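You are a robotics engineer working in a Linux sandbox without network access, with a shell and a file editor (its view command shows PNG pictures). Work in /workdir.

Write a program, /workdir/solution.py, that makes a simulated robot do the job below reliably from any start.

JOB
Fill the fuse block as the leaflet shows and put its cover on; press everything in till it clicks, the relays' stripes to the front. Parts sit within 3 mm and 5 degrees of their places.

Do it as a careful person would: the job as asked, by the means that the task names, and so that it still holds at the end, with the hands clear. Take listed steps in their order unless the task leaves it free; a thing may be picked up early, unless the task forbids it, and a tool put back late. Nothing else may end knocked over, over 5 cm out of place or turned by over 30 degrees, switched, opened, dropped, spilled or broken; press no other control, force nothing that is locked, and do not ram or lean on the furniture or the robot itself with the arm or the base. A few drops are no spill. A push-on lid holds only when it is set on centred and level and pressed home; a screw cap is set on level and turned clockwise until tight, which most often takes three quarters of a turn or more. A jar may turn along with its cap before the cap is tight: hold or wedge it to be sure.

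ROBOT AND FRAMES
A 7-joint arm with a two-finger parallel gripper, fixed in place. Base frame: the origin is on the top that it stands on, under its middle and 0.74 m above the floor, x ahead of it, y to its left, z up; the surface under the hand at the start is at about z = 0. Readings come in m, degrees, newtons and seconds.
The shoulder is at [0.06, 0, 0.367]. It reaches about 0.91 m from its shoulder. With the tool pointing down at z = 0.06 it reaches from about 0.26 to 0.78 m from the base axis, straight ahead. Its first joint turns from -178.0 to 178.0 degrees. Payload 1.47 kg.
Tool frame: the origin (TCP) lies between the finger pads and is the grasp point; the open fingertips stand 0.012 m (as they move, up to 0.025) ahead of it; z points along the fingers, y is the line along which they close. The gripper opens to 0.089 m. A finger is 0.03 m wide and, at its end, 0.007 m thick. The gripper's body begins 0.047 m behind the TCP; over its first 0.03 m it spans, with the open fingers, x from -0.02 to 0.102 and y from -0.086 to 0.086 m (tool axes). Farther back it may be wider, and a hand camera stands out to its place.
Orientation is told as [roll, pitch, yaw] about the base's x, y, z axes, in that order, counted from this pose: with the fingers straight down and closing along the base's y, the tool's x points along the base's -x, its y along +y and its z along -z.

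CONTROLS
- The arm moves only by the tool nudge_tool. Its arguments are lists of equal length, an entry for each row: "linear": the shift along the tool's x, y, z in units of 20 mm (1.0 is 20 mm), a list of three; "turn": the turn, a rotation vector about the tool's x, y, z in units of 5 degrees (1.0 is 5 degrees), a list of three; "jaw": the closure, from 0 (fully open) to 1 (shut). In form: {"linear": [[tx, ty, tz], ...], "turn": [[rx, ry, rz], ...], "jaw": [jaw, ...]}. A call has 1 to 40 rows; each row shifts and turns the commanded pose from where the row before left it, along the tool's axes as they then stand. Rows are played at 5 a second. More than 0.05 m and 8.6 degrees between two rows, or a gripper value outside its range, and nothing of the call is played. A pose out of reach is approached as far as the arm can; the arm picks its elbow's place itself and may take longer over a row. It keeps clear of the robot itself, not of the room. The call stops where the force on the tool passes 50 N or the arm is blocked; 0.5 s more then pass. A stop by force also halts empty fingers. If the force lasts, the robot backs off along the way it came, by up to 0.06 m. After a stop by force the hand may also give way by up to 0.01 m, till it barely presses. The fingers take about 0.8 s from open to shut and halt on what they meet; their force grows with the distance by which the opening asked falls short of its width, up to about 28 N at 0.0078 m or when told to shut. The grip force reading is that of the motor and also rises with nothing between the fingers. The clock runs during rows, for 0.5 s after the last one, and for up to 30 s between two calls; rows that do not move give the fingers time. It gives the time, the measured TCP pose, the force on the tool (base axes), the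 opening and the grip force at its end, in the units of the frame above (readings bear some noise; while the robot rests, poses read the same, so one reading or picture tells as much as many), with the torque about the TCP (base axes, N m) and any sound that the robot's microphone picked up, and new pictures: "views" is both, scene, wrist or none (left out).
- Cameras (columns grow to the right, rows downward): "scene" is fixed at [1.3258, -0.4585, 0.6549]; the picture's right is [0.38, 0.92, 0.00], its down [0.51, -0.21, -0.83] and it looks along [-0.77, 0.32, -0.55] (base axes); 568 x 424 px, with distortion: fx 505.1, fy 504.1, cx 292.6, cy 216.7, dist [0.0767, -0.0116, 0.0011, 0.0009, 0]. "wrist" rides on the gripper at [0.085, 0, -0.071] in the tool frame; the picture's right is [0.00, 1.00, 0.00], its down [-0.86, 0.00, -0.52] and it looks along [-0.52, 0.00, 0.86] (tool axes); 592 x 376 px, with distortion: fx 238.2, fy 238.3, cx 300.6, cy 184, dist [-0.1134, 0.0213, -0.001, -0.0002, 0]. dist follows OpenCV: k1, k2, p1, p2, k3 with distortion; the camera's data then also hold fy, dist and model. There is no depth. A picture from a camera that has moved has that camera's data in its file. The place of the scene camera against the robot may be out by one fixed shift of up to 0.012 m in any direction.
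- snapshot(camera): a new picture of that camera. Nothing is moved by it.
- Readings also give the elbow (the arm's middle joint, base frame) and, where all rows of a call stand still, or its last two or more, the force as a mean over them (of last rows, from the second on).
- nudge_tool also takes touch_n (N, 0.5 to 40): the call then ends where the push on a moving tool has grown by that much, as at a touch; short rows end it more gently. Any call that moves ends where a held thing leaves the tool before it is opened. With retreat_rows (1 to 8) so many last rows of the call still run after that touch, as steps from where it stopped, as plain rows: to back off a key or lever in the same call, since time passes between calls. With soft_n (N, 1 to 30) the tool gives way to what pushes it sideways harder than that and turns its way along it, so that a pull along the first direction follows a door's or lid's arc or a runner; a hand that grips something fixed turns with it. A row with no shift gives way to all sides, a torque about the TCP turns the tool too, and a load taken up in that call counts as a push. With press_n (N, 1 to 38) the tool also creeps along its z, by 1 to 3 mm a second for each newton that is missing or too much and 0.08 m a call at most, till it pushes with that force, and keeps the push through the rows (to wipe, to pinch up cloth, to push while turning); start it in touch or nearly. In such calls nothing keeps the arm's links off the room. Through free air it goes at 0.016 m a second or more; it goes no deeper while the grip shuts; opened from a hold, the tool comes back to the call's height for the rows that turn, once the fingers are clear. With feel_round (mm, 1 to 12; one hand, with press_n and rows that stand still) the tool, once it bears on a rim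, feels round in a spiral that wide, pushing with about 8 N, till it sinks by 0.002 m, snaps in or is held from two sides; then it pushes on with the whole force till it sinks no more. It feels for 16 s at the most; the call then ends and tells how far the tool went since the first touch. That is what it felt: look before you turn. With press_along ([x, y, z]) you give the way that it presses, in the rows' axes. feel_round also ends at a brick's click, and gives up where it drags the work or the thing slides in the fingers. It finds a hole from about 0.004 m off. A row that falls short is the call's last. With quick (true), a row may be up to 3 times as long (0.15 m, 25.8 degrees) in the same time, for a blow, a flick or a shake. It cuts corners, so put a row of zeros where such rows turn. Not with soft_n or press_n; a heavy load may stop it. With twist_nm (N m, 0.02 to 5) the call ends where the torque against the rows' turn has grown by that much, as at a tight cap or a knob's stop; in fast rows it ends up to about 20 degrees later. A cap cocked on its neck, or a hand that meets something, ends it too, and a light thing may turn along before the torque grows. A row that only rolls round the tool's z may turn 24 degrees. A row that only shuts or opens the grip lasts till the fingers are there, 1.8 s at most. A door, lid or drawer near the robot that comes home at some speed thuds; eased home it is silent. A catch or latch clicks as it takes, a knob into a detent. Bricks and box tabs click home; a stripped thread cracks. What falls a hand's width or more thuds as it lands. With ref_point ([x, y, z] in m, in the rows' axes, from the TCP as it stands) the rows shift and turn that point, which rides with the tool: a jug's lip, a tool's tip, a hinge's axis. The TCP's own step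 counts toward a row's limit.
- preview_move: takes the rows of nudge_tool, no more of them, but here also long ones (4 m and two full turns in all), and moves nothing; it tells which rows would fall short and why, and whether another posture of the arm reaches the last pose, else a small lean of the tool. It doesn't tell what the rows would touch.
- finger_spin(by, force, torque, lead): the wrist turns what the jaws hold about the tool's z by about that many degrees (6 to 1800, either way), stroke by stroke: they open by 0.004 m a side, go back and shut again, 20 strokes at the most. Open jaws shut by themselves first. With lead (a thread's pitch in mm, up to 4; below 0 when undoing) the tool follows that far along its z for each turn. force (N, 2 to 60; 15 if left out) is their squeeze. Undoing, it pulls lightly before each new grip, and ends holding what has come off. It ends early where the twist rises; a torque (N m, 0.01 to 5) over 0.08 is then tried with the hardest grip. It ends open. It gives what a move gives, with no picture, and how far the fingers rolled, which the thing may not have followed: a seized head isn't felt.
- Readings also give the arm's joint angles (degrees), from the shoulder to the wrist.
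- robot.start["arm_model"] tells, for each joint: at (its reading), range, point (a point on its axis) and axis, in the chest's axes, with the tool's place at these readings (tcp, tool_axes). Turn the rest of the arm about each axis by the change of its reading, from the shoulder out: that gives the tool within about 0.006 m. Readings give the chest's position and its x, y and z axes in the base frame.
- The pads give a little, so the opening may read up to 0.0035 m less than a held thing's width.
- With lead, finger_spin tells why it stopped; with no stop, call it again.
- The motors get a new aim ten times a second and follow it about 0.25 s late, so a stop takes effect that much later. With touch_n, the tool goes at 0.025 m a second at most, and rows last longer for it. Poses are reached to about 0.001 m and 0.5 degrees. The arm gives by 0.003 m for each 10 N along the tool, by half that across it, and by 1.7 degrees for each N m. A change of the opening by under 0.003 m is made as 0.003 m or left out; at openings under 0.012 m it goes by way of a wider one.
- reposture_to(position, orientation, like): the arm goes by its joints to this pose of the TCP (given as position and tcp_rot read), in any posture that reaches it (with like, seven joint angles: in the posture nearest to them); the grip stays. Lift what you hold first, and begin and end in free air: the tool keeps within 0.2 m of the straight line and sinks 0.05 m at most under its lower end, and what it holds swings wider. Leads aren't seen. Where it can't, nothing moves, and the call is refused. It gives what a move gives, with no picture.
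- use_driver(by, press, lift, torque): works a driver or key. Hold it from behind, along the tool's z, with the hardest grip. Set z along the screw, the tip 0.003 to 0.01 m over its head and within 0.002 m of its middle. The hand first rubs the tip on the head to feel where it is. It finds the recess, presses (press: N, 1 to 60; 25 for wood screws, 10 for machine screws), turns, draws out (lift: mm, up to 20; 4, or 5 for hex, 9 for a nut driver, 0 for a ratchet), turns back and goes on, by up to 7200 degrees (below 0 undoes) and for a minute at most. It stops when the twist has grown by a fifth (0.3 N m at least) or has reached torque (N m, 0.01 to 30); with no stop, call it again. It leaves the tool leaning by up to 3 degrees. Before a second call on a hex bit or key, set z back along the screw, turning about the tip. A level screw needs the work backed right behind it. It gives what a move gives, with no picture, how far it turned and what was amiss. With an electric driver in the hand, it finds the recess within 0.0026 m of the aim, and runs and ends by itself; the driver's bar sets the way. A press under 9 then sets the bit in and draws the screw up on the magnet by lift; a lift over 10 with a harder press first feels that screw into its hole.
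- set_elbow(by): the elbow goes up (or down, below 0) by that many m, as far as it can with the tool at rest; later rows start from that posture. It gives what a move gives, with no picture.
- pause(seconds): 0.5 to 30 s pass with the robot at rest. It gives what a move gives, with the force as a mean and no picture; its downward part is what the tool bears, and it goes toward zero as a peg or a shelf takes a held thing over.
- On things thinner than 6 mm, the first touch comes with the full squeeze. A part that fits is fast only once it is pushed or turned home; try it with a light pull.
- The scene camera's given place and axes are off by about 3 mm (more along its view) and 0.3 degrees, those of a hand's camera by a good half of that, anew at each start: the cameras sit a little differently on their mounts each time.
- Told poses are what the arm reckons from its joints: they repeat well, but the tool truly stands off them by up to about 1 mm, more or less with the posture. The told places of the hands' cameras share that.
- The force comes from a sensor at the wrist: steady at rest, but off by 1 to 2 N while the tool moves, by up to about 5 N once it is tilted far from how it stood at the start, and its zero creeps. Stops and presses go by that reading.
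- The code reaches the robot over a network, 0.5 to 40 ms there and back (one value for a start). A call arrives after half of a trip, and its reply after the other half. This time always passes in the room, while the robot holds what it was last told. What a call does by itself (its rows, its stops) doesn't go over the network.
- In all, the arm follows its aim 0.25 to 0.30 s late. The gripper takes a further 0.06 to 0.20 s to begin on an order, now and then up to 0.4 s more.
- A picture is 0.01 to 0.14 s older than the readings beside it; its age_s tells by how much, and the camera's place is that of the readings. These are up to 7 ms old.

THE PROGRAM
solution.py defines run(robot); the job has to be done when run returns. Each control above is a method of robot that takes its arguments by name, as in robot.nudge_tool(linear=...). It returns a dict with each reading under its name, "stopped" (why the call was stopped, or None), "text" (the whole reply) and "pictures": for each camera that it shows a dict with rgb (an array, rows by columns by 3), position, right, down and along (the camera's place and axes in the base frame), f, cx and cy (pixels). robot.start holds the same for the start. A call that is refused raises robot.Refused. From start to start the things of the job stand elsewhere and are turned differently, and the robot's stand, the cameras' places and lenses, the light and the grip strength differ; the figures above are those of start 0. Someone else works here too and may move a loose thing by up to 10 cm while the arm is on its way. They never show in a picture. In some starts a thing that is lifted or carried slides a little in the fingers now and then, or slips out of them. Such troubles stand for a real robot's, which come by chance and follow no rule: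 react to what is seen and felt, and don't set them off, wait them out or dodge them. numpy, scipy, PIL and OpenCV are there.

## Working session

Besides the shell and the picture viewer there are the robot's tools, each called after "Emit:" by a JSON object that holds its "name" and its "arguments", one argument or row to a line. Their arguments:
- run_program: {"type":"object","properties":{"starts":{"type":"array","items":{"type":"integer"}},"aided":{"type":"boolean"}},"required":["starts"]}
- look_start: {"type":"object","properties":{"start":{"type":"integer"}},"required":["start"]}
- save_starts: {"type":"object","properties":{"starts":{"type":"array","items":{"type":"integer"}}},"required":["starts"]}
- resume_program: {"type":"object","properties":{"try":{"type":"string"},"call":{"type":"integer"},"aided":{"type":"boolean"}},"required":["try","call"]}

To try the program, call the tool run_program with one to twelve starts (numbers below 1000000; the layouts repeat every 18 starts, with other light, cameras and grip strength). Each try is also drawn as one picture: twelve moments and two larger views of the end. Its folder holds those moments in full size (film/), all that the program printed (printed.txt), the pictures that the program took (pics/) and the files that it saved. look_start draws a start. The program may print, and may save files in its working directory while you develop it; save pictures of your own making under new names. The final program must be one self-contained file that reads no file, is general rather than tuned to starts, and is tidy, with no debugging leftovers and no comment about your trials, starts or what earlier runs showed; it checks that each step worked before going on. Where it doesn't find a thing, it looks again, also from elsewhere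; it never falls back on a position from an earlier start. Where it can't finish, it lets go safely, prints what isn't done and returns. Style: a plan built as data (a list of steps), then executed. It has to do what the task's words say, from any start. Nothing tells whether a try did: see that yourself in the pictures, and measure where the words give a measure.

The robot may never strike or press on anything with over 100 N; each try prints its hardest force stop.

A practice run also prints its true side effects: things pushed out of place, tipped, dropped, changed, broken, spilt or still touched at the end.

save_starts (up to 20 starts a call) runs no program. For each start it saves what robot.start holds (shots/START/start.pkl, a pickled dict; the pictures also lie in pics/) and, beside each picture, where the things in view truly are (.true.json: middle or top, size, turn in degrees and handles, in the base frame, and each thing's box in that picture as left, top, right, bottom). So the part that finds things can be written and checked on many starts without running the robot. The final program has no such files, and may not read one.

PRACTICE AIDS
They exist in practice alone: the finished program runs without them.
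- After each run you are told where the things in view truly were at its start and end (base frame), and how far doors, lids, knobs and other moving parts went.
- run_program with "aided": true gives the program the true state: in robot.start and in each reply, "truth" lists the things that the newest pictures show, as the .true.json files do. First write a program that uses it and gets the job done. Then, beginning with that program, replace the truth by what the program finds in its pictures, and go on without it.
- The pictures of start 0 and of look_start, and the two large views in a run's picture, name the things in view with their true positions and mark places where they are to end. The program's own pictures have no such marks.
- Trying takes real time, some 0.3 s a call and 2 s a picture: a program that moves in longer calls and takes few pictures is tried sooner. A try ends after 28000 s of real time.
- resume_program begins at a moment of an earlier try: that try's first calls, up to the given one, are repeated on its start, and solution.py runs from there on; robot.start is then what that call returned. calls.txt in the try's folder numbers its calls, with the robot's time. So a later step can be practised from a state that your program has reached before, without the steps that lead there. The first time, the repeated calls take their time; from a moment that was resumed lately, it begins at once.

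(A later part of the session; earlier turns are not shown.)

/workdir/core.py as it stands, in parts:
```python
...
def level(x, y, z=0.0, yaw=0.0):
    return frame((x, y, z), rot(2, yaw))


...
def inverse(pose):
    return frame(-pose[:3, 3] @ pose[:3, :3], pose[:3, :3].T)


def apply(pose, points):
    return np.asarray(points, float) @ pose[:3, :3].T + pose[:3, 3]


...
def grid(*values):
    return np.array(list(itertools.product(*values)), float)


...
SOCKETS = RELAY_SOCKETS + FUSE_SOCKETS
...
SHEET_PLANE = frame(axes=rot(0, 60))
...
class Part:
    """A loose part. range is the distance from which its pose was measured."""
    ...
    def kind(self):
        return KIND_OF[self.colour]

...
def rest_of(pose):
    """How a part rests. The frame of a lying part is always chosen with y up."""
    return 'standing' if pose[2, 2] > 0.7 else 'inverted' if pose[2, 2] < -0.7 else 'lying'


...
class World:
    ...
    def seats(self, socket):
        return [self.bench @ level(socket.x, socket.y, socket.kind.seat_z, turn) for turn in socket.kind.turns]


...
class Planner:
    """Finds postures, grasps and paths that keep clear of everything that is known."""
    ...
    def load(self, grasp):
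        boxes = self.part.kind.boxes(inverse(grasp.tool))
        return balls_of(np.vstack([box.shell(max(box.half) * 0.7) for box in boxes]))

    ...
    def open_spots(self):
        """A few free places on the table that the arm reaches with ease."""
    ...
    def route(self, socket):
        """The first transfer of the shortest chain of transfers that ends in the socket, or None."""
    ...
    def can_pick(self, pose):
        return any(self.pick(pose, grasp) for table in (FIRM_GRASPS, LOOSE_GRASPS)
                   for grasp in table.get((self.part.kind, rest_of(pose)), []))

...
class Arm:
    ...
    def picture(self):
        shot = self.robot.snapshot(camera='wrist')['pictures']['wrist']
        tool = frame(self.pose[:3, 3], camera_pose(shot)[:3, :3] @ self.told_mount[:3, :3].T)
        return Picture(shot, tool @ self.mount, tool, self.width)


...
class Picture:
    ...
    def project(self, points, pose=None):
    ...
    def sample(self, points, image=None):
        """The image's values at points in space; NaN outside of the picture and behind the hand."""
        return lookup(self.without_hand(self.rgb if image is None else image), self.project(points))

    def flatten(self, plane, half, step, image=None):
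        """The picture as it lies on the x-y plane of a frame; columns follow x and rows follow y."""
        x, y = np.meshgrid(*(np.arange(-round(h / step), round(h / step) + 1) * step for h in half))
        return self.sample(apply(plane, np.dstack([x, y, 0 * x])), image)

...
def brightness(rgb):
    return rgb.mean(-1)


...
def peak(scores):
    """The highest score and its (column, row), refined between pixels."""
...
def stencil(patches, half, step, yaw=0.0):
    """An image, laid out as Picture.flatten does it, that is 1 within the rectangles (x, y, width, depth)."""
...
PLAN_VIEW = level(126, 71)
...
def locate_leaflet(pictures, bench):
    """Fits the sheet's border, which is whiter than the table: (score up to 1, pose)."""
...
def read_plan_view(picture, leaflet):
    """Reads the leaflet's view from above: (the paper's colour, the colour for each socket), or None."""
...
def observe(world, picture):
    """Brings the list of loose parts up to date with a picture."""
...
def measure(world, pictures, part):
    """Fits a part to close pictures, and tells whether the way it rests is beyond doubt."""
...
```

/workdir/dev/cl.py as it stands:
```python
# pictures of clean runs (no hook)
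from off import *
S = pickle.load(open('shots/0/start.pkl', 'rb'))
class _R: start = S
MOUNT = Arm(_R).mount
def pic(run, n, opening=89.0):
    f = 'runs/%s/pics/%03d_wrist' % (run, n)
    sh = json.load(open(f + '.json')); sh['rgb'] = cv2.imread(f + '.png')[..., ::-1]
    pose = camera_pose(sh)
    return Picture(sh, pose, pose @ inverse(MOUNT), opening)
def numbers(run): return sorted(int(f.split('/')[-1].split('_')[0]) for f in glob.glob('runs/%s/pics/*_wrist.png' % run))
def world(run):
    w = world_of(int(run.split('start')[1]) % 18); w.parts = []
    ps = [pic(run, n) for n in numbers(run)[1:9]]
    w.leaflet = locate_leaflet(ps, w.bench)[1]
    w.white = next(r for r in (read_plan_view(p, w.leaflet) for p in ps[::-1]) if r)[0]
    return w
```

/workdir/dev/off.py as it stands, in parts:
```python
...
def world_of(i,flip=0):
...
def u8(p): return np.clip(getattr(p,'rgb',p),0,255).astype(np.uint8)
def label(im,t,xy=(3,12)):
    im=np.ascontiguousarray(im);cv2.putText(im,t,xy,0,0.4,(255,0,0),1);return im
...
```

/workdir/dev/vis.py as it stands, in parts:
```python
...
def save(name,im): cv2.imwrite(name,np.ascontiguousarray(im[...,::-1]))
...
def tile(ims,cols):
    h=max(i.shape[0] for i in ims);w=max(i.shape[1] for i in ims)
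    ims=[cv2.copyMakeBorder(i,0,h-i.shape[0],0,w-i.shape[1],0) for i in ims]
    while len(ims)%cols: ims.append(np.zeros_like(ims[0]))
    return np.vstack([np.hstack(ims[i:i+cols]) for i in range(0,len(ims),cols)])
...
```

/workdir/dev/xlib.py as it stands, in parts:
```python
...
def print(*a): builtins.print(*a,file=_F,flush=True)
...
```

View /workdir/v/a.png

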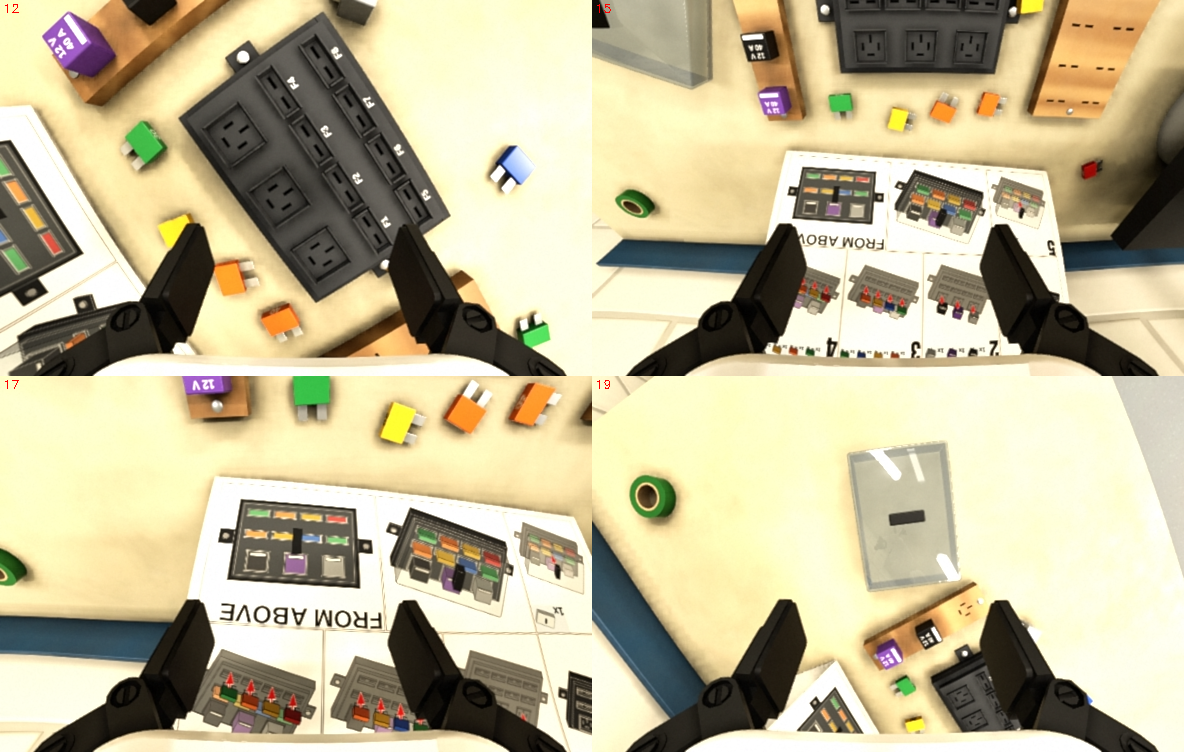

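```bash
cd /workdir; ls shots | wc -l; ls runs | wc -l; sed -n 1217,1345p core.py
```

```text
179
180
# ---------------------------------------------------------------- seeing the parts

def box_edges(box, weight=1.0):
    """Rows of (start, end, two adjoining faces, weight). A face is its normal times its width beside the edge."""
    half, rows = np.array(box.half), []
    for axis, a, b in itertools.product(range(3), (-1, 1), (-1, 1)):
        along, u, v = np.eye(3)[[axis, (axis + 1) % 3, (axis + 2) % 3]]
        middle = box.pose[:3, 3] + (a * u + b * v) * half
        rows.append(np.r_[middle - along * half, middle + along * half, 2 * a * u * (half @ v), 2 * b * v * (half @ u),
                          weight * np.sqrt(2 * half[axis])])
    return rows


def blade_edges(x, y, across, width, top, length):
    side, down, face = np.array(across) * width / 2, -Z * length, np.cross(across, Z) * width
    root = np.array([x, y, top])
    left, right = root - side, root + side
    ends = [(left, left + down), (right, right + down), (left + down, right + down)]
    return [np.r_[a, b, face, -face, 0.7 * np.sqrt(np.linalg.norm(b - a))] for a, b in ends]


BODY_EDGES = {FUSE: np.array(box_edges(FUSE.body)), RELAY: np.array(box_edges(RELAY.body)),
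              COVER: np.array(box_edges(COVER.body, 1.5) + box_edges(COVER.below))}
PIN_EDGES = {
    FUSE: np.vstack([blade_edges(x, 0, X, 8, -10.8, 12.7) for x in (-8.25, 8.25)]),
    RELAY: np.vstack([blade_edges(x, y, across, 6.3, -12.5, 11)
                      for x, y, across in ((-8.55, 0, Y), (8.55, 0, Y), (0, 8.55, X), (0, -7.6, Y))]),
    COVER: np.zeros((0, 13))}
EDGE_SAMPLES = np.linspace(0.12, 0.88, 6)[:, None]


def edge_support(picture, kind, poses, pins=True, sigma=0.8):
    """For each pose: the weighted sum of the contrast along the part's visible edges, and the sum of the weights."""
    edges = np.vstack([BODY_EDGES[kind], PIN_EDGES[kind]]) if pins else BODY_EDGES[kind]
    points = edges[:, None, :3] + EDGE_SAMPLES * (edges[:, None, 3:6] - edges[:, None, :3])
    axes, places = poses[:, :3, :3], poses[:, :3, 3]
    sight = np.einsum('mji,mj->mi', axes, picture.eye - places)[:, None] - points.mean(1)
    facing = np.maximum((sight * edges[:, 6:9]).sum(2), (sight * edges[:, 9:12]).sum(2))
    weights = np.clip(facing * picture.focal[0] / (sight ** 2).sum(2) / 4, 0, 1) * edges[:, 12]
    pixels = picture.project(apply_each(poses, points.reshape(-1, 3)).reshape(-1, *points.shape))
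    course = pixels[:, :, -1:] - pixels[:, :, :1]
    course /= np.linalg.norm(course, axis=3, keepdims=True) + 1e-6
    by_column, by_row = (lookup(gradient, pixels) for gradient in picture.gradients(sigma))
    across = by_column * course[..., 1:] - by_row * course[..., :1]
    valid = np.isfinite(across[..., 0])
    if pins and kind is not COVER:
        first = len(BODY_EDGES[kind])
        faces = np.array([-1, 1])[:, None, None, None, None] * (kind.half + 0.5)
        bounds = (faces - points[first:]) / (sight[:, first:, None] + 1e-9)
        valid[:, first:] &= np.maximum(bounds.min(0).max(3), 0) > bounds.max(0).min(3)
    halves = np.where(valid[..., None], across, 0).reshape(*weights.shape, 2, 3, 3).sum(3)
    counts = valid.reshape(*weights.shape, 2, 3).sum(3)
    contrast = np.linalg.norm(halves, axis=3) / np.maximum(counts, 1) * (sigma + 0.7) / 1.5
    weights = weights[..., None] * counts / 6
    return (weights * contrast / (contrast + 0.07)).sum((1, 2)), weights.sum((1, 2))


def colour_share(picture, colour, poses):
    """For each pose: the share of points just within the body's edges that show its colour."""
    kind = KIND_OF[colour]
    edges = BODY_EDGES[kind][:12]
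    points = (edges[:, None, :3] + EDGE_SAMPLES * (edges[:, None, 3:6] - edges[:, None, :3])).reshape(-1, 3)
    points *= 1 - 1.0 / kind.half
    shares = lookup(picture.shares[colour], picture.project(apply_each(poses, points)))
    return np.nan_to_num(shares, nan=0.7).mean(1)


def evidence(pictures, colour, poses, **options):
    """Grows with each edge that is seen; falls with each that is missing, and where the colour is."""
    total = 0.0
    for picture in pictures:
        support, weight = edge_support(picture, KIND_OF[colour], poses, **options)
        total += support - 0.3 * weight
        if colour in picture.shares:
            total += (15 if colour == 'grey' else 35) * (colour_share(picture, colour, poses) - 1)
    return total


def clarity(picture, kind, pose):
    """The mean contrast (0 to 1) along the body's edges."""
    support, weight = edge_support(picture, kind, pose[None], pins=False)
    return float(support[0] / max(weight[0], 8))


def varied(pose, changes):
    """Copies of a pose, shifted and turned about its origin; changes are given along the base's axes."""
    poses = np.tile(pose, (len(changes), 1, 1))
    poses[:, :3, 3] += changes[:, :3]
    poses[:, :3, :3] = Rotation.from_rotvec(np.radians(changes[:, 3:])).as_matrix() @ pose[:3, :3]
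    return poses


def refine(pictures, colour, pose, doubt, rounds=6, count=70, **options):
    """Improves a part's pose within the doubt (three shifts, three turns) by sampling: (evidence, pose)."""
    random, doubt = np.random.default_rng(0), np.array(doubt, float)
    mean, spread = np.zeros(6), np.diag(doubt ** 2)
    for _ in range(rounds):
        changes = np.vstack([mean, random.multivariate_normal(mean, spread, count)]) * (doubt > 0)
        merit = evidence(pictures, colour, varied(pose, changes), **options)
        costs = 0.1 * ((changes / (doubt + 1e-9)) ** 2).sum(1) - merit
        best = changes[np.argsort(costs)[:count // 7]]
        mean, spread = best.mean(0), 0.75 * np.cov(best.T) + 0.25 * spread
    poses = varied(pose, mean[None])
    return float(evidence(pictures, colour, poses, **options)[0]), poses[0]


def top_match(picture, colour, pose):
    """How well (up to 1) the picture shows a relay's stripe and lettering where the pose puts them."""
    step, half = 0.5, np.array([12.5, 13])
    seen = picture.flatten(pose @ level(0, 0, RELAY.half[2]), half + 2.5, step)
    tone = np.median(seen, axis=(0, 1))
    if np.isnan(seen).any() or colour not in HUES and np.ptp(tone) > 0.33 * tone.max() + 6:
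        return 0.0
    stripe = stencil([(0, -10.3, 22.4, 4.2)], half, step)
    lettering = stencil([(0, 8.1, 15, 5.6), (0, -0.6, 16, 5.6)], half, step)
    template = 0.6 * stripe - lettering if colour == 'grey' else stripe + 0.5 * lettering
    return float(cv2.matchTemplate(seen[..., 1], blur(template, 1.5), cv2.TM_CCOEFF_NORMED).max())


def ground_z(world, place):
    """The height of whatever fixed thing lies under a place."""
    local = apply(inverse(world.bench), place)[:2]
    return max([0.0] + [2 * box.half[2] for box in FIXTURES
                        if box is not TABS and (np.abs(local - box.pose[:2, 3]) < box.half[:2]).all()])


def racked(world, pictures, colour, pixel):
    """The pose of a part that is seen at a pixel of the first picture, if it stands in one of the holders."""
    kind = KIND_OF[colour]
```

```bash
cd /workdir; cat dev/x1.py; cat > dev/c13.py <<'E'
from cl import *
import os
seen = {}
for d in sorted(glob.glob('runs/0[2-4]*_start*'), reverse=True):
    run = d.split('/')[1]; s = int(run.split('start')[1])
    if s in seen or run[:3] in ('037','038','039','040') or len(glob.glob(d + '/pics/*_wrist.png')) < 12: continue
    w = world_of(s % 18); w.parts = []
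    try:
        ns = numbers(run)[1:12]; ps = [pic(run, n) for n in ns]
    except Exception as e: print(run, e); continue
    w.leaflet = locate_leaflet(ps[:8], w.bench)[1]
    k = [i for i, p in enumerate(ps) if read_plan_view(p, w.leaflet)]
    if not k: print(run, 'no reading'); continue
    def facing(i): return np.linalg.norm(ps[i].project((w.leaflet @ SHEET_PLANE @ PLAN_VIEW)[:3, 3]) - ps[i].centre) + np.linalg.norm(ps[i].eye - (w.leaflet @ SHEET_PLANE @ PLAN_VIEW)[:3, 3])
    i = min(k, key=facing)
    seen[s] = dict(run=run, n=ns[i], ns=ns, leaflet=w.leaflet)
pickle.dump(seen, open('dev/plans.pkl', 'wb')); print(len(seen))
E
time PYTHONPATH=dev:$PYTHONPATH python dev/c13.py
```

```text
from off import *
rows=[];S=list(range(1000,1160))
for st in S:
    s=pickle.load(open('shots/%d/start.pkl'%st,'rb'));sh=s['pictures']['wrist'];p=Picture(sh,camera_pose(sh))
    c,y=vis.benchpose(st%18);B=level(c[0]*1e3,c[1]*1e3,0,np.degrees(y))
    w=World(B);w.leaflet=B@level(30,195)
    m=p.covered([WORK_TOP.at(B)])&~p.covered(w.furniture()+w.fixtures(),15);m[200:]=False
    v=p.rgb[m];g=v.mean(1);v=v[g>np.percentile(g,30)];t=np.median(v,0)
    grey=brightness(p.rgb);noise=1.48*np.median(np.abs(grey-cv2.blur(grey,(3,3)))[m])/t.mean()
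    g1=np.hypot(*np.gradient(blur(grey,.5)));g2=np.hypot(*np.gradient(blur(grey,2)));top=g2>np.percentile(g2,98.5)
    sharp=np.percentile(g1[top],85)/np.percentile(g2[top],85)
    shade=np.percentile(g,5)/np.median(g)
    rows.append([t.mean(),np.log(t[0]/t[1]),np.log(t[2]/t[1]),noise,sharp,np.percentile(grey,3)/t.mean(),shade,sh['f'],sh['dist'][0]])
A=np.array(rows);np.set_printoptions(precision=3);pickle.dump((S,A),open('dev/x1.pkl','wb'))
for i,n in enumerate('tone rg bg noise sharp black shade f k1'.split()):
    o=np.argsort(A[:,i]);print(n,np.percentile(A[:,i],(0,10,50,90,100)),'low',[S[k] for k in o[:4]],'high',[S[k] for k in o[::-1][:4]])
Zs=(A-np.median(A,0))/A.std(0);d=np.linalg.norm(Zs[:,:7],axis=1);o=np.argsort(-d)[:20]
ims=[]
for k in o:
    ims.append(label(cv2.resize(cv2.imread('shots/%d/pics/000_wrist.png'%S[k])[...,::-1],(296,188),interpolation=cv2.INTER_AREA),'%d L%d'%(S[k],S[k]%18)))
    print(S[k],S[k]%18,Zs[k].round(1))
vis.save('v/a.png',vis.tile(ims,4))
042_start91 no reading
041_start1009 no reading
033_start1099 no reading
97
real	4m12.544s
user	3m47.877s
sys	0m27.324s
```

```bash
cd /workdir; cat > dev/c14.py <<'E'
from cl import *
D = pickle.load(open('dev/plans.pkl', 'rb')); out = {}
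def plane_of(picture, leaflet):
    step, reach, half = 0.5, 20, np.array([62, 47])
    plane = leaflet @ SHEET_PLANE @ PLAN_VIEW
    dark = np.nan_to_num(picture.flatten(plane, half + reach, step, -brightness(picture.rgb)), nan=-picture.rgb.max())
    score, place, scale = max(((*peak(cv2.matchTemplate(dark, stencil([(0, 0, 182 * scale, 131 * scale)], half, step),
                                                        cv2.TM_CCOEFF_NORMED)), scale)
                               for scale in np.arange(0.5, 0.66, 0.01)), key=lambda match: match[0])
    return plane @ level(*(place * step - reach)), scale
for s, e in sorted(D.items()):
    p = pic(e['run'], e['n']); plane, scale = plane_of(p, e['leaflet'])
    at = lambda xs, ys: np.median(p.sample(apply(plane, grid(xs, ys, (0,)) * scale)), axis=0)
    paper = at(range(-80, 81, 10), (-78, 74))
    seen = np.array([at(k.x + np.linspace(-8, 8, 9), k.y + np.linspace(-1, 1, 3) * k.kind.half[1] / 3) for k in SOCKETS])
    deck = at(np.arange(-70, 71, 3), (-24, -25, -23))
    B = world_of(s % 18).bench
    v = np.vstack([pic(e['run'], n).sample(apply(B, grid(range(-70, 71, 5), (10, 12), (28,)))) for n in e['ns'][:4]]); real = np.nanmedian(v, 0)
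    out[s] = dict(paper=paper, seen=seen, deck=deck, real=real, flat=np.nan_to_num(p.flatten(plane, np.array([62, 47]), .5)))
pickle.dump(out, open('dev/plans2.pkl', 'wb'))
E
time PYTHONPATH=dev:$PYTHONPATH python dev/c14.py; cat > dev/c15.py <<'E'
from cl import *
O = pickle.load(open('dev/plans2.pkl', 'rb')); np.set_printoptions(precision=2)
lr = lambda v: np.log(v[[0, 2]] / v[1])
S = sorted(O, key=lambda s: -O[s]['paper'].mean())
for s in S[:16] + S[-3:]:
    o = O[s]; print(s, o['paper'].round(), 'paper', lr(o['paper']), 'grey', o['seen'][0].round(), lr(o['seen'][0]), 'deck', o['deck'].round(), lr(o['deck']), 'real', o['real'].round(), lr(o['real']))
ok = [s for s in S if O[s]['paper'].max() < 245]; print(len(ok), len(S))
for name, f in (('grey', lambda o: o['seen'][0]), ('deck', lambda o: o['deck']), ('real', lambda o: o['real']), ('black', lambda o: o['seen'][2])):
    d = np.array([lr(f(O[s])) - lr(O[s]['paper']) for s in ok]); v = np.array([f(O[s]).mean() / O[s]['paper'].mean() for s in ok]); print(name, d.mean(0), d.std(0), np.abs(d - d.mean(0)).max(0), 'level', v.min().round(2), v.mean().round(2), v.max().round(2))
print('cast', np.percentile([lr(O[s]['paper']) for s in ok], (0, 10, 50, 90, 100), axis=0).T)
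vis.save('v/a.png', vis.tile([label(u8(O[s]['flat'][::-1]), str(s)) for s in S[:12] + S[-3:]], 5))
E
PYTHONPATH=dev:$PYTHONPATH python dev/c15.py
```

```text
95 [255. 255. 255.] paper [-0. -0.] grey [195. 183. 152.] [ 0.07 -0.18] deck [100.  96.  83.] [ 0.05 -0.14] real [80. 77. 71.] [ 0.04 -0.08]
1137 [254. 254. 254.] paper [0. 0.] grey [146. 152. 145.] [-0.04 -0.05] deck [83. 90. 90.] [-0.08  0.01] real [74. 81. 87.] [-0.09  0.07]
88 [254. 255. 253.] paper [-0.   -0.01] grey [130. 133. 128.] [-0.02 -0.03] deck [77. 81. 83.] [-0.06  0.02] real [64. 69. 74.] [-0.06  0.08]
1070 [254. 254. 254.] paper [ 0. -0.] grey [161. 166. 162.] [-0.03 -0.03] deck [80. 84. 87.] [-0.06  0.03] real [65. 69. 76.] [-0.06  0.09]
83 [254. 254. 250.] paper [ 0.   -0.01] grey [158. 159. 152.] [-0.01 -0.05] deck [72. 74. 74.] [-0.03  0.  ] real [61. 63. 66.] [-0.03  0.05]
15 [255. 254. 247.] paper [ 0.   -0.03] grey [171. 168. 154.] [ 0.02 -0.08] deck [91. 91. 86.] [-0.   -0.06] real [78. 78. 78.] [-0.01 -0.  ]
1015 [250. 247. 238.] paper [ 0.01 -0.04] grey [167. 165. 151.] [ 0.02 -0.09] deck [85. 85. 80.] [-0.01 -0.06] real [71. 72. 72.] [-0.02 -0.  ]
1029 [241. 247. 246.] paper [-0.02 -0.  ] grey [128. 135. 128.] [-0.06 -0.06] deck [72. 78. 78.] [-0.08 -0.01] real [74. 81. 86.] [-0.09  0.05]
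84 [243. 245. 242.] paper [-0.01 -0.01] grey [128. 134. 129.] [-0.04 -0.03] deck [69. 74. 75.] [-0.07  0.01] real [48. 52. 57.] [-0.09  0.08]
1111 [249. 243. 233.] paper [ 0.02 -0.04] grey [129. 132. 122.] [-0.02 -0.08] deck [67. 71. 69.] [-0.05 -0.03] real [63. 67. 70.] [-0.07  0.03]
55 [244. 240. 238.] paper [ 0.01 -0.01] grey [148. 152. 155.] [-0.03  0.02] deck [66. 70. 77.] [-0.06  0.08] real [55. 59. 68.] [-0.07  0.14]
1021 [244. 242. 231.] paper [ 0.01 -0.04] grey [115. 116. 106.] [-0.01 -0.09] deck [61. 63. 60.] [-0.04 -0.05] real [54. 57. 58.] [-0.05  0.02]
64 [243. 239. 234.] paper [ 0.02 -0.02] grey [155. 157. 156.] [-0.01 -0.01] deck [69. 73. 76.] [-0.05  0.05] real [58. 63. 70.] [-0.07  0.12]
89 [245. 241. 230.] paper [ 0.02 -0.05] grey [162. 163. 153.] [-0.01 -0.06] deck [66. 68. 66.] [-0.03 -0.03] real [52. 55. 56.] [-0.05  0.03]
43 [243. 237. 234.] paper [ 0.02 -0.02] grey [147. 150. 150.] [-0.02  0.  ] deck [73. 77. 82.] [-0.07  0.06] real [61. 66. 74.] [-0.07  0.12]
1036 [254. 239. 217.] paper [ 0.06 -0.1 ] grey [176. 159. 142.] [ 0.1  -0.11] deck [80. 74. 67.] [ 0.08 -0.09] real [61. 56. 55.] [ 0.08 -0.03]
85 [197. 191. 175.] paper [ 0.03 -0.09] grey [111. 106.  88.] [ 0.05 -0.18] deck [52. 51. 44.] [ 0.02 -0.14] real [41. 41. 39.] [ 0.   -0.06]
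7 [184. 183. 180.] paper [ 0.01 -0.02] grey [ 97. 101. 100.] [-0.03 -0.01] deck [47. 51. 53.] [-0.07  0.06] real [39. 43. 49.] [-0.09  0.13]
1141 [160. 156. 146.] paper [ 0.02 -0.07] grey [82. 81. 72.] [ 0.01 -0.12] deck [42. 43. 40.] [-0.03 -0.08] real [35. 36. 36.] [-0.03  0.  ]
85 97
grey [-0.02 -0.03] [0.02 0.02] [0.05 0.06] level 0.46 0.56 0.73
deck [-0.05  0.01] [0.03 0.03] [0.07 0.09] level 0.24 0.28 0.34
real [-0.06  0.07] [0.03 0.03] [0.08 0.08] level 0.18 0.25 0.31
black [-0.02 -0.02] [0.03 0.04] [0.07 0.1 ] level 0.2 0.24 0.29
cast [[-0.11 -0.02  0.01  0.05  0.13]
 [-0.14 -0.08 -0.05 -0.01  0.02]]
real	0m20.707s
user	0m20.404s
sys	0m0.541s
```

View /workdir/v/a.png

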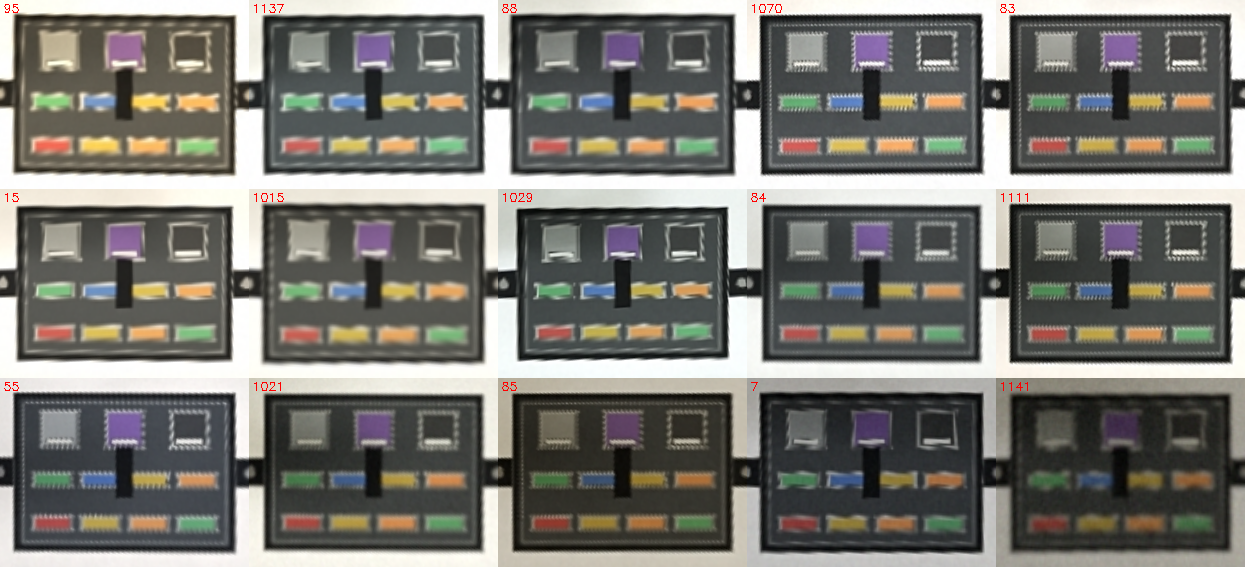

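```bash
cd /workdir; grep -n "WORK_TOP\|^TABLE\|^STAND\|^LEAFLET\|^SHEET\|UPSTAND" core.py | head -20; sed -n '/^class World/,/^# ----/p' core.py; cat > dev/c16.py <<'E'
from cl import *
run = '042_start89'; w = world(run); print((inverse(w.bench) @ w.leaflet)[:3,3], w.white)
T = np.array([538, 553, 4.]); ims = []
for n in numbers(run)[-100:]:
    p = pic(run, n); uv = p.project(T)
    if (0 < uv).all() and (uv < (592, 376)).all() and (T - p.eye) @ p.pose[:3,2] > 0:
        im = u8(p).copy(); cv2.circle(im, tuple(uv.astype(int)), 20, (255,0,255), 1); ims.append(label(im, '%d d%.0f' % (n, np.linalg.norm(T - p.eye)))); print(n, uv, p.eye)
vis.save('v/a.png', vis.tile(ims[:6], 2))
E
PYTHONPATH=dev:$PYTHONPATH python dev/c16.py
```

```text
194:STANDING, LYING, INVERTED, ON_EDGE = np.eye(3), rot(0, 90), rot(0, 180), rot(1, 90)
222:WORK_TOP = slab((-560, 640), (-385, 380), (-1, 0))
224:SHEET_PLANE = frame(axes=rot(0, 60))
225:SHEET = slab((-210, 210), (6, 306), (-2, 0))
226:SHEET_PROP = slab((-210, 210), (45, 197), (0, 70))
227:LEAFLET_ROOM = slab((-260, 360), (140, 420), (0, 270))
229:TABLE = slab((-2000, 2000), (-2000, 2000), (-200, 0))
230:STAND = [slab((-135, 137), (-128, 215), (74, 100), 10), post(0, 0, (-10, 10), 90),
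1400:    table = picture.covered([WORK_TOP.at(world.bench)])
1785:STANDS_AT = 6.7
class World:
    """What is known about the table. barred are postures, and blocked are places, that proved to be of no use."""
    bench: np.ndarray = None
    holder: np.ndarray = None
    leaflet: np.ndarray = None
    white: np.ndarray = None
    parts: list = field(default_factory=list)
    barred: list = field(default_factory=list)
    blocked: list = field(default_factory=list)

    def fixtures(self):
        return [] if self.bench is None else [box.at(self.bench) for box in FIXTURES]

    def furniture(self):
        if self.bench is None:
            return STAND + [slab((-2000, 2000), (-2000, 2000), (0, 270))]
        if self.leaflet is None:
            return STAND + [WALL.at(self.bench), LEAFLET_ROOM.at(self.bench)]
        sheet = Box(self.leaflet @ SHEET_PLANE @ SHEET.pose, SHEET.half, 4.0)
        return STAND + [WALL.at(self.bench), sheet, SHEET_PROP.at(self.leaflet)]

    def boxes(self, without=None):
        loose = [box for part in self.parts if part is not without for box in part.boxes()]
        return self.furniture() + self.fixtures() + loose

    def forget_round(self, part):
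        """Drops what is known of a part's surroundings, so that they are looked at afresh."""
        self.barred, self.blocked = [], []
        self.parts = [other for other in self.parts
                      if other is part or other.seated or other.kind is COVER or apart(other.pose, part.pose) > 70]

    def seats(self, socket):
        return [self.bench @ level(socket.x, socket.y, socket.kind.seat_z, turn) for turn in socket.kind.turns]


# ---------------------------------------------------------------- the robot's shape and joints
[-20.5 176.4   0. ] [1. 1. 1.]
671 [345.1  36.9] [443.6 539.2 195. ]
681 [283.2  47.4] [458.  539.6 194.9]
690 [280.5  64. ] [471.  537.8 195.1]
700 [283.3  82.4] [485.1 539.8 194.8]
711 [260.6 114.3] [498.5 540.1 194.1]
720 [268.7 130.7] [512.1 539.  194.8]
731 [287.7 126.7] [517.  553.1 194.3]
740 [273.7 134.1] [516.5 541.  195. ]
749 [291.7 134.3] [523.6 553.2 194.9]
759 [305.9 150.7] [537.9 559.6 300.2]
773 [279.9  72.6] [443.1 528.3 301.3]
775 [111.4 282.4] [390.2 247.4 300. ]
801 [  1.7 236.7] [ 106.4 -295.4  211.3]
806 [350.4 325.3] [289.  481.3 299.9]
816 [307.2 151.3] [539.  559.7 260.5]
818 [ 23.9 238.5] [249.5 247.4 288.5]
820 [305.7 150.6] [539.3 559.3 300. ]
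834 [281.9  70. ] [440.8 530.9 300.4]
836 [110.8 282.6] [390.2 249.5 300.2]
863 [  2.2 237.8] [ 106.3 -294.7  211.6]
868 [351.4 325. ] [288.8 481.  300. ]
877 [306.3 151. ] [538.7 558.8 260.4]
879 [ 23.4 237.4] [250.8 248.2 288.6]
881 [305.8 150.5] [539.1 559.5 300.1]
895 [280.8  71.6] [443.6 527.8 299.8]
897 [111.4 281.4] [389.6 248.4 300.1]
929 [350.6 324.7] [289.  480.9 300.8]
938 [307.4 150.8] [539.  559.9 260.4]
940 [ 23.8 236.7] [249.8 248.8 289. ]
942 [306.  150.7] [538.9 559.3 300.5]
956 [282.1  69.8] [440.2 530.4 300.4]
958 [111.6 281.5] [390.2 248.9 300.9]
985 [  0.7 236.5] [ 106.4 -294.6  211. ]
990 [349.7 325.9] [286.3 482.  300.5]
997 [541.5 260.1] [128.4 251.8 381.1]
```

View /workdir/v/a.png

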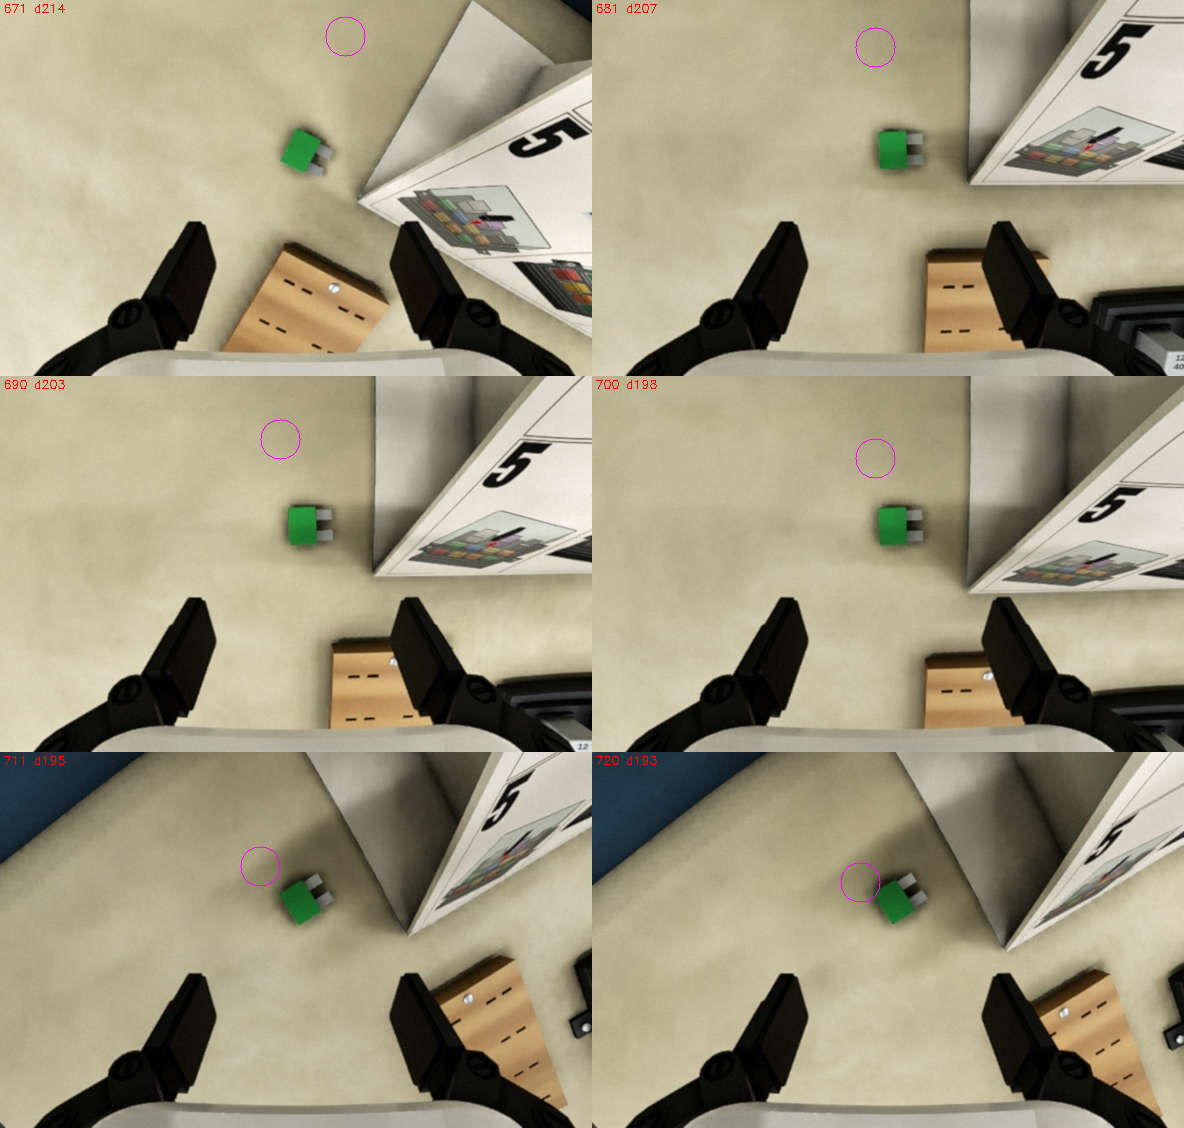

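View /workdir/runs/042_start89/film.png

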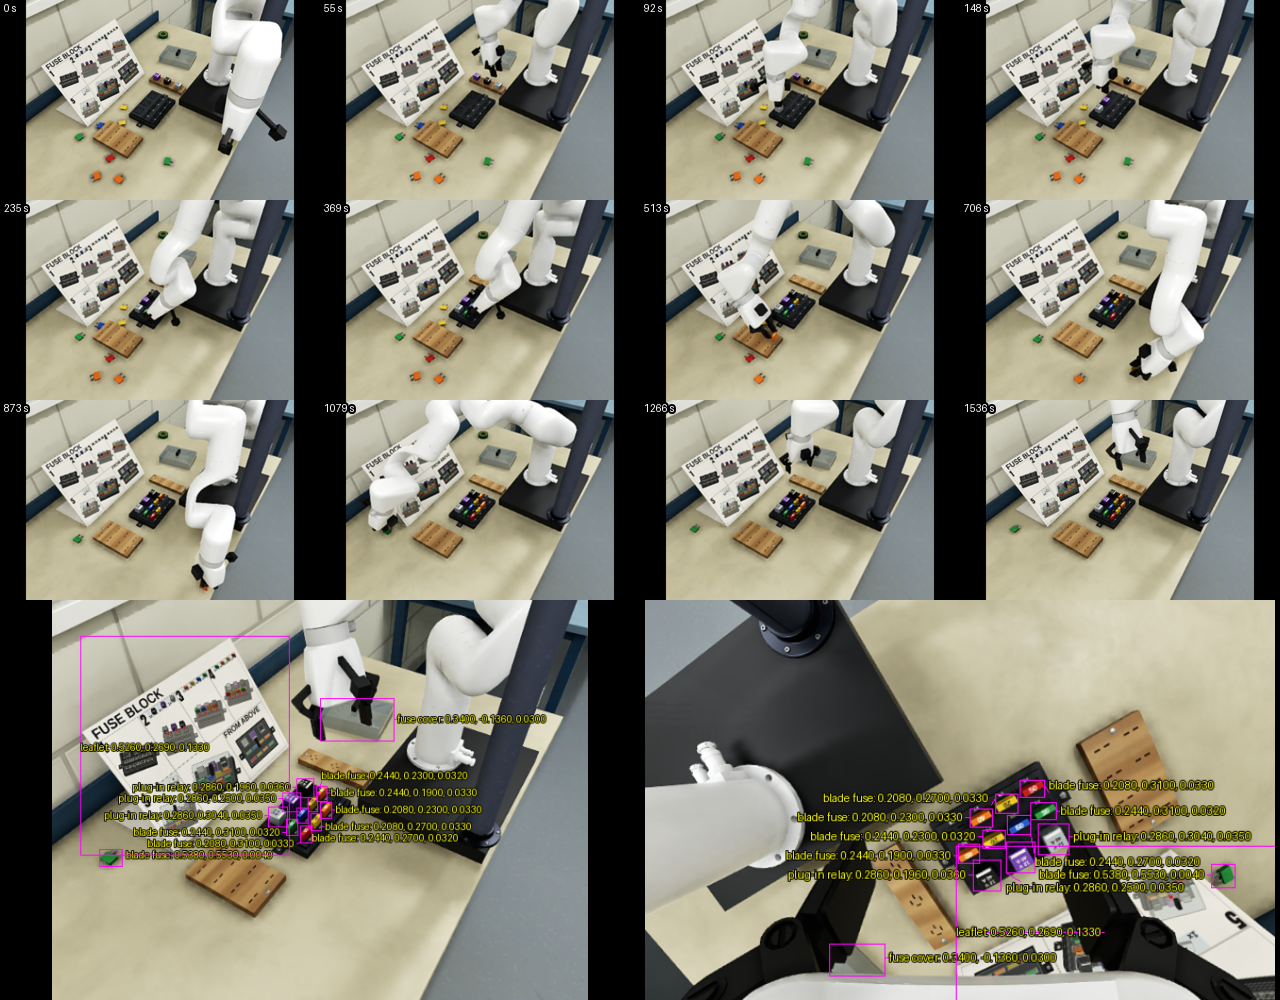

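```bash
cd /workdir; sed -n 600,700p runs/042_start89/calls.txt | awk '{printf "%s:%s:%s  ", $1,$2,substr($4,1,4)}'; echo; cat > dev/c17.py <<'E'
from cl import *
run = '042_start89'; w = world(run); now = np.array([0, 10, 0, 100, 0, 60, 0.])
cols = 'grey purple black green blue yellow orange red yellow orange green'.split()
base = [Part(c, w.seats(s)[0], seated=True) for c, s in zip(cols[:10], SOCKETS)] + [Part('clear', level(340, -136, 50.5, -172))]
for n in [k for k in numbers(run) if 640 < k < 765]:
    w.parts = list(base); p = pic(run, n); observe(w, p)
    g = [q for q in w.parts if q.colour == 'green' and not q.seated]
    if not g: print(n, 'none', p.eye); continue
    g = g[0]; lead = measure(w, [p], g); P = Planner(w, g); t0 = time.time(); r = P.route(SOCKETS[10])
    print(n, g.place, rest_of(g.pose), g.leaning, lead, 'can', P.can_pick(g.pose), 'route', r and (r.final, round(r.cost, 1), r.goal[:3, 3]), round(time.time() - t0), 'spots', np.array(P.open_spots()).round().tolist(), flush=True)
E
PYTHONPATH=dev:$PYTHONPATH python dev/c17.py
```

```text
600:1009.7:nudg  601:1009.7:snap  602:1012.2:nudg  603:1013.3:repo  604:1014.8:repo  605:1018.8:nudg  606:1021.1:nudg  607:1023.3:nudg  608:1025.2:nudg  609:1026.8:repo  610:1027.8:repo  611:1029.6:nudg  612:1029.6:snap  613:1032.1:nudg  614:1033.6:repo  615:1037.6:nudg  616:1040.0:nudg  617:1042.2:nudg  618:1044.1:nudg  619:1045.4:repo  620:1046.5:repo  621:1048.2:nudg  622:1048.2:snap  623:1050.8:nudg  624:1051.8:repo  625:1055.7:nudg  626:1058.1:nudg  627:1060.3:nudg  628:1062.2:nudg  629:1064.0:repo  630:1066.7:nudg  631:1066.8:snap  632:1069.3:nudg  633:1070.3:repo  634:1074.3:nudg  635:1076.8:nudg  636:1079.0:nudg  637:1081.0:nudg  638:1082.0:repo  639:1083.7:nudg  640:1083.8:snap  641:1086.4:nudg  642:1088.5:repo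  643:1090.7:repo  644:1094.7:nudg  645:1097.0:nudg  646:1099.2:nudg  647:1101.1:nudg  648:1103.1:repo  649:1104.8:repo  650:1107.3:nudg  651:1107.4:snap  652:1110.2:nudg  653:1111.2:repo  654:1115.1:nudg  655:1117.7:nudg  656:1119.9:nudg  657:1121.8:nudg  658:1122.8:repo  659:1124.5:nudg  660:1124.5:snap  661:1128.2:nudg  662:1129.5:repo  663:1131.4:repo  664:1134.3:nudg  665:1136.9:nudg  666:1139.1:nudg  667:1140.4:nudg  668:1141.3:repo  669:1143.1:nudg  670:1143.1:snap  671:1145.8:nudg  672:1146.7:repo  673:1150.6:nudg  674:1153.2:nudg  675:1155.3:nudg  676:1157.3:nudg  677:1158.3:repo  678:1160.0:nudg  679:1160.0:snap  680:1164.0:nudg  681:1164.9:repo  682:1168.9:nudg  683:1171.4:nudg  684:1173.6:nudg  685:1175.5:nudg  686:1176.4:repo  687:1178.4:nudg  688:1178.4:snap  689:1183.2:nudg  690:1184.6:repo  691:1188.5:nudg  692:1191.1:nudg  693:1193.3:nudg  694:1195.2:nudg  695:1196.4:repo  696:1198.2:nudg  697:1198.2:snap  698:1199.5:repo  699:1202.0:repo  700:1203.9:repo  
648 [419.4 549.3   4.5] lying False True can True route (False, 1.1, array([ 70. , 390. ,   4.5])) 0 spots [[70.0, 390.0, 12.0], [-30.0, 370.0, 12.0], [10.0, 470.0, 12.0]]
659 [428.6 539.    4.5] lying False True can True route (False, 1.1, array([ 70. , 390. ,   4.5])) 0 spots [[70.0, 390.0, 12.0], [-30.0, 370.0, 12.0], [10.0, 470.0, 12.0]]
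671 [443.8 539.3   4.5] lying False True can True route (False, 1.1, array([ 70. , 390. ,   4.5])) 0 spots [[70.0, 390.0, 12.0], [-30.0, 370.0, 12.0], [10.0, 470.0, 12.0]]
681 [458.5 539.4   4.5] lying False True can True route (False, 1.3, array([ 70. , 390. ,   4.5])) 0 spots [[70.0, 390.0, 12.0], [-30.0, 370.0, 12.0], [10.0, 470.0, 12.0]]
690 [471.6 536.3   4.5] lying False True can True route (False, 1.5, array([ 70. , 390. ,   4.5])) 0 spots [[70.0, 390.0, 12.0], [-30.0, 370.0, 12.0], [10.0, 470.0, 12.0]]
700 [485.6 539.5   4.5] lying False True can True route (False, 1.5, array([ 70. , 390. ,   4.5])) 0 spots [[70.0, 390.0, 12.0], [-30.0, 370.0, 12.0], [10.0, 470.0, 12.0]]
711 [498.2 540.4   4.5] lying False True can True route (False, 1.5, array([ 70. , 390. ,   4.5])) 0 spots [[70.0, 390.0, 12.0], [-30.0, 370.0, 12.0], [10.0, 470.0, 12.0]]
720 [512.  537.7   4.5] lying False True can False route None 0 spots [[70.0, 390.0, 12.0], [-30.0, 370.0, 12.0], [10.0, 470.0, 12.0]]
731 [516.8 552.7   4.5] lying False True can False route None 0 spots [[70.0, 390.0, 12.0], [-30.0, 370.0, 12.0], [10.0, 470.0, 12.0]]
740 [516.4 539.7   4.5] lying False True can False route None 0 spots [[70.0, 390.0, 12.0], [-30.0, 370.0, 12.0], [10.0, 470.0, 12.0]]
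749 [524.3 552.8   4.5] lying False True can False route None 0 spots [[70.0, 390.0, 12.0], [-30.0, 370.0, 12.0], [10.0, 470.0, 12.0]]
759 [538.8 559.2   4.5] lying False True can True route (False, 2.2, array([ 70. , 390. ,   4.5])) 1 spots [[70.0, 390.0, 12.0], [-30.0, 370.0, 12.0], [10.0, 470.0, 12.0]]
763 none [382.   -4.1 259. ]
```

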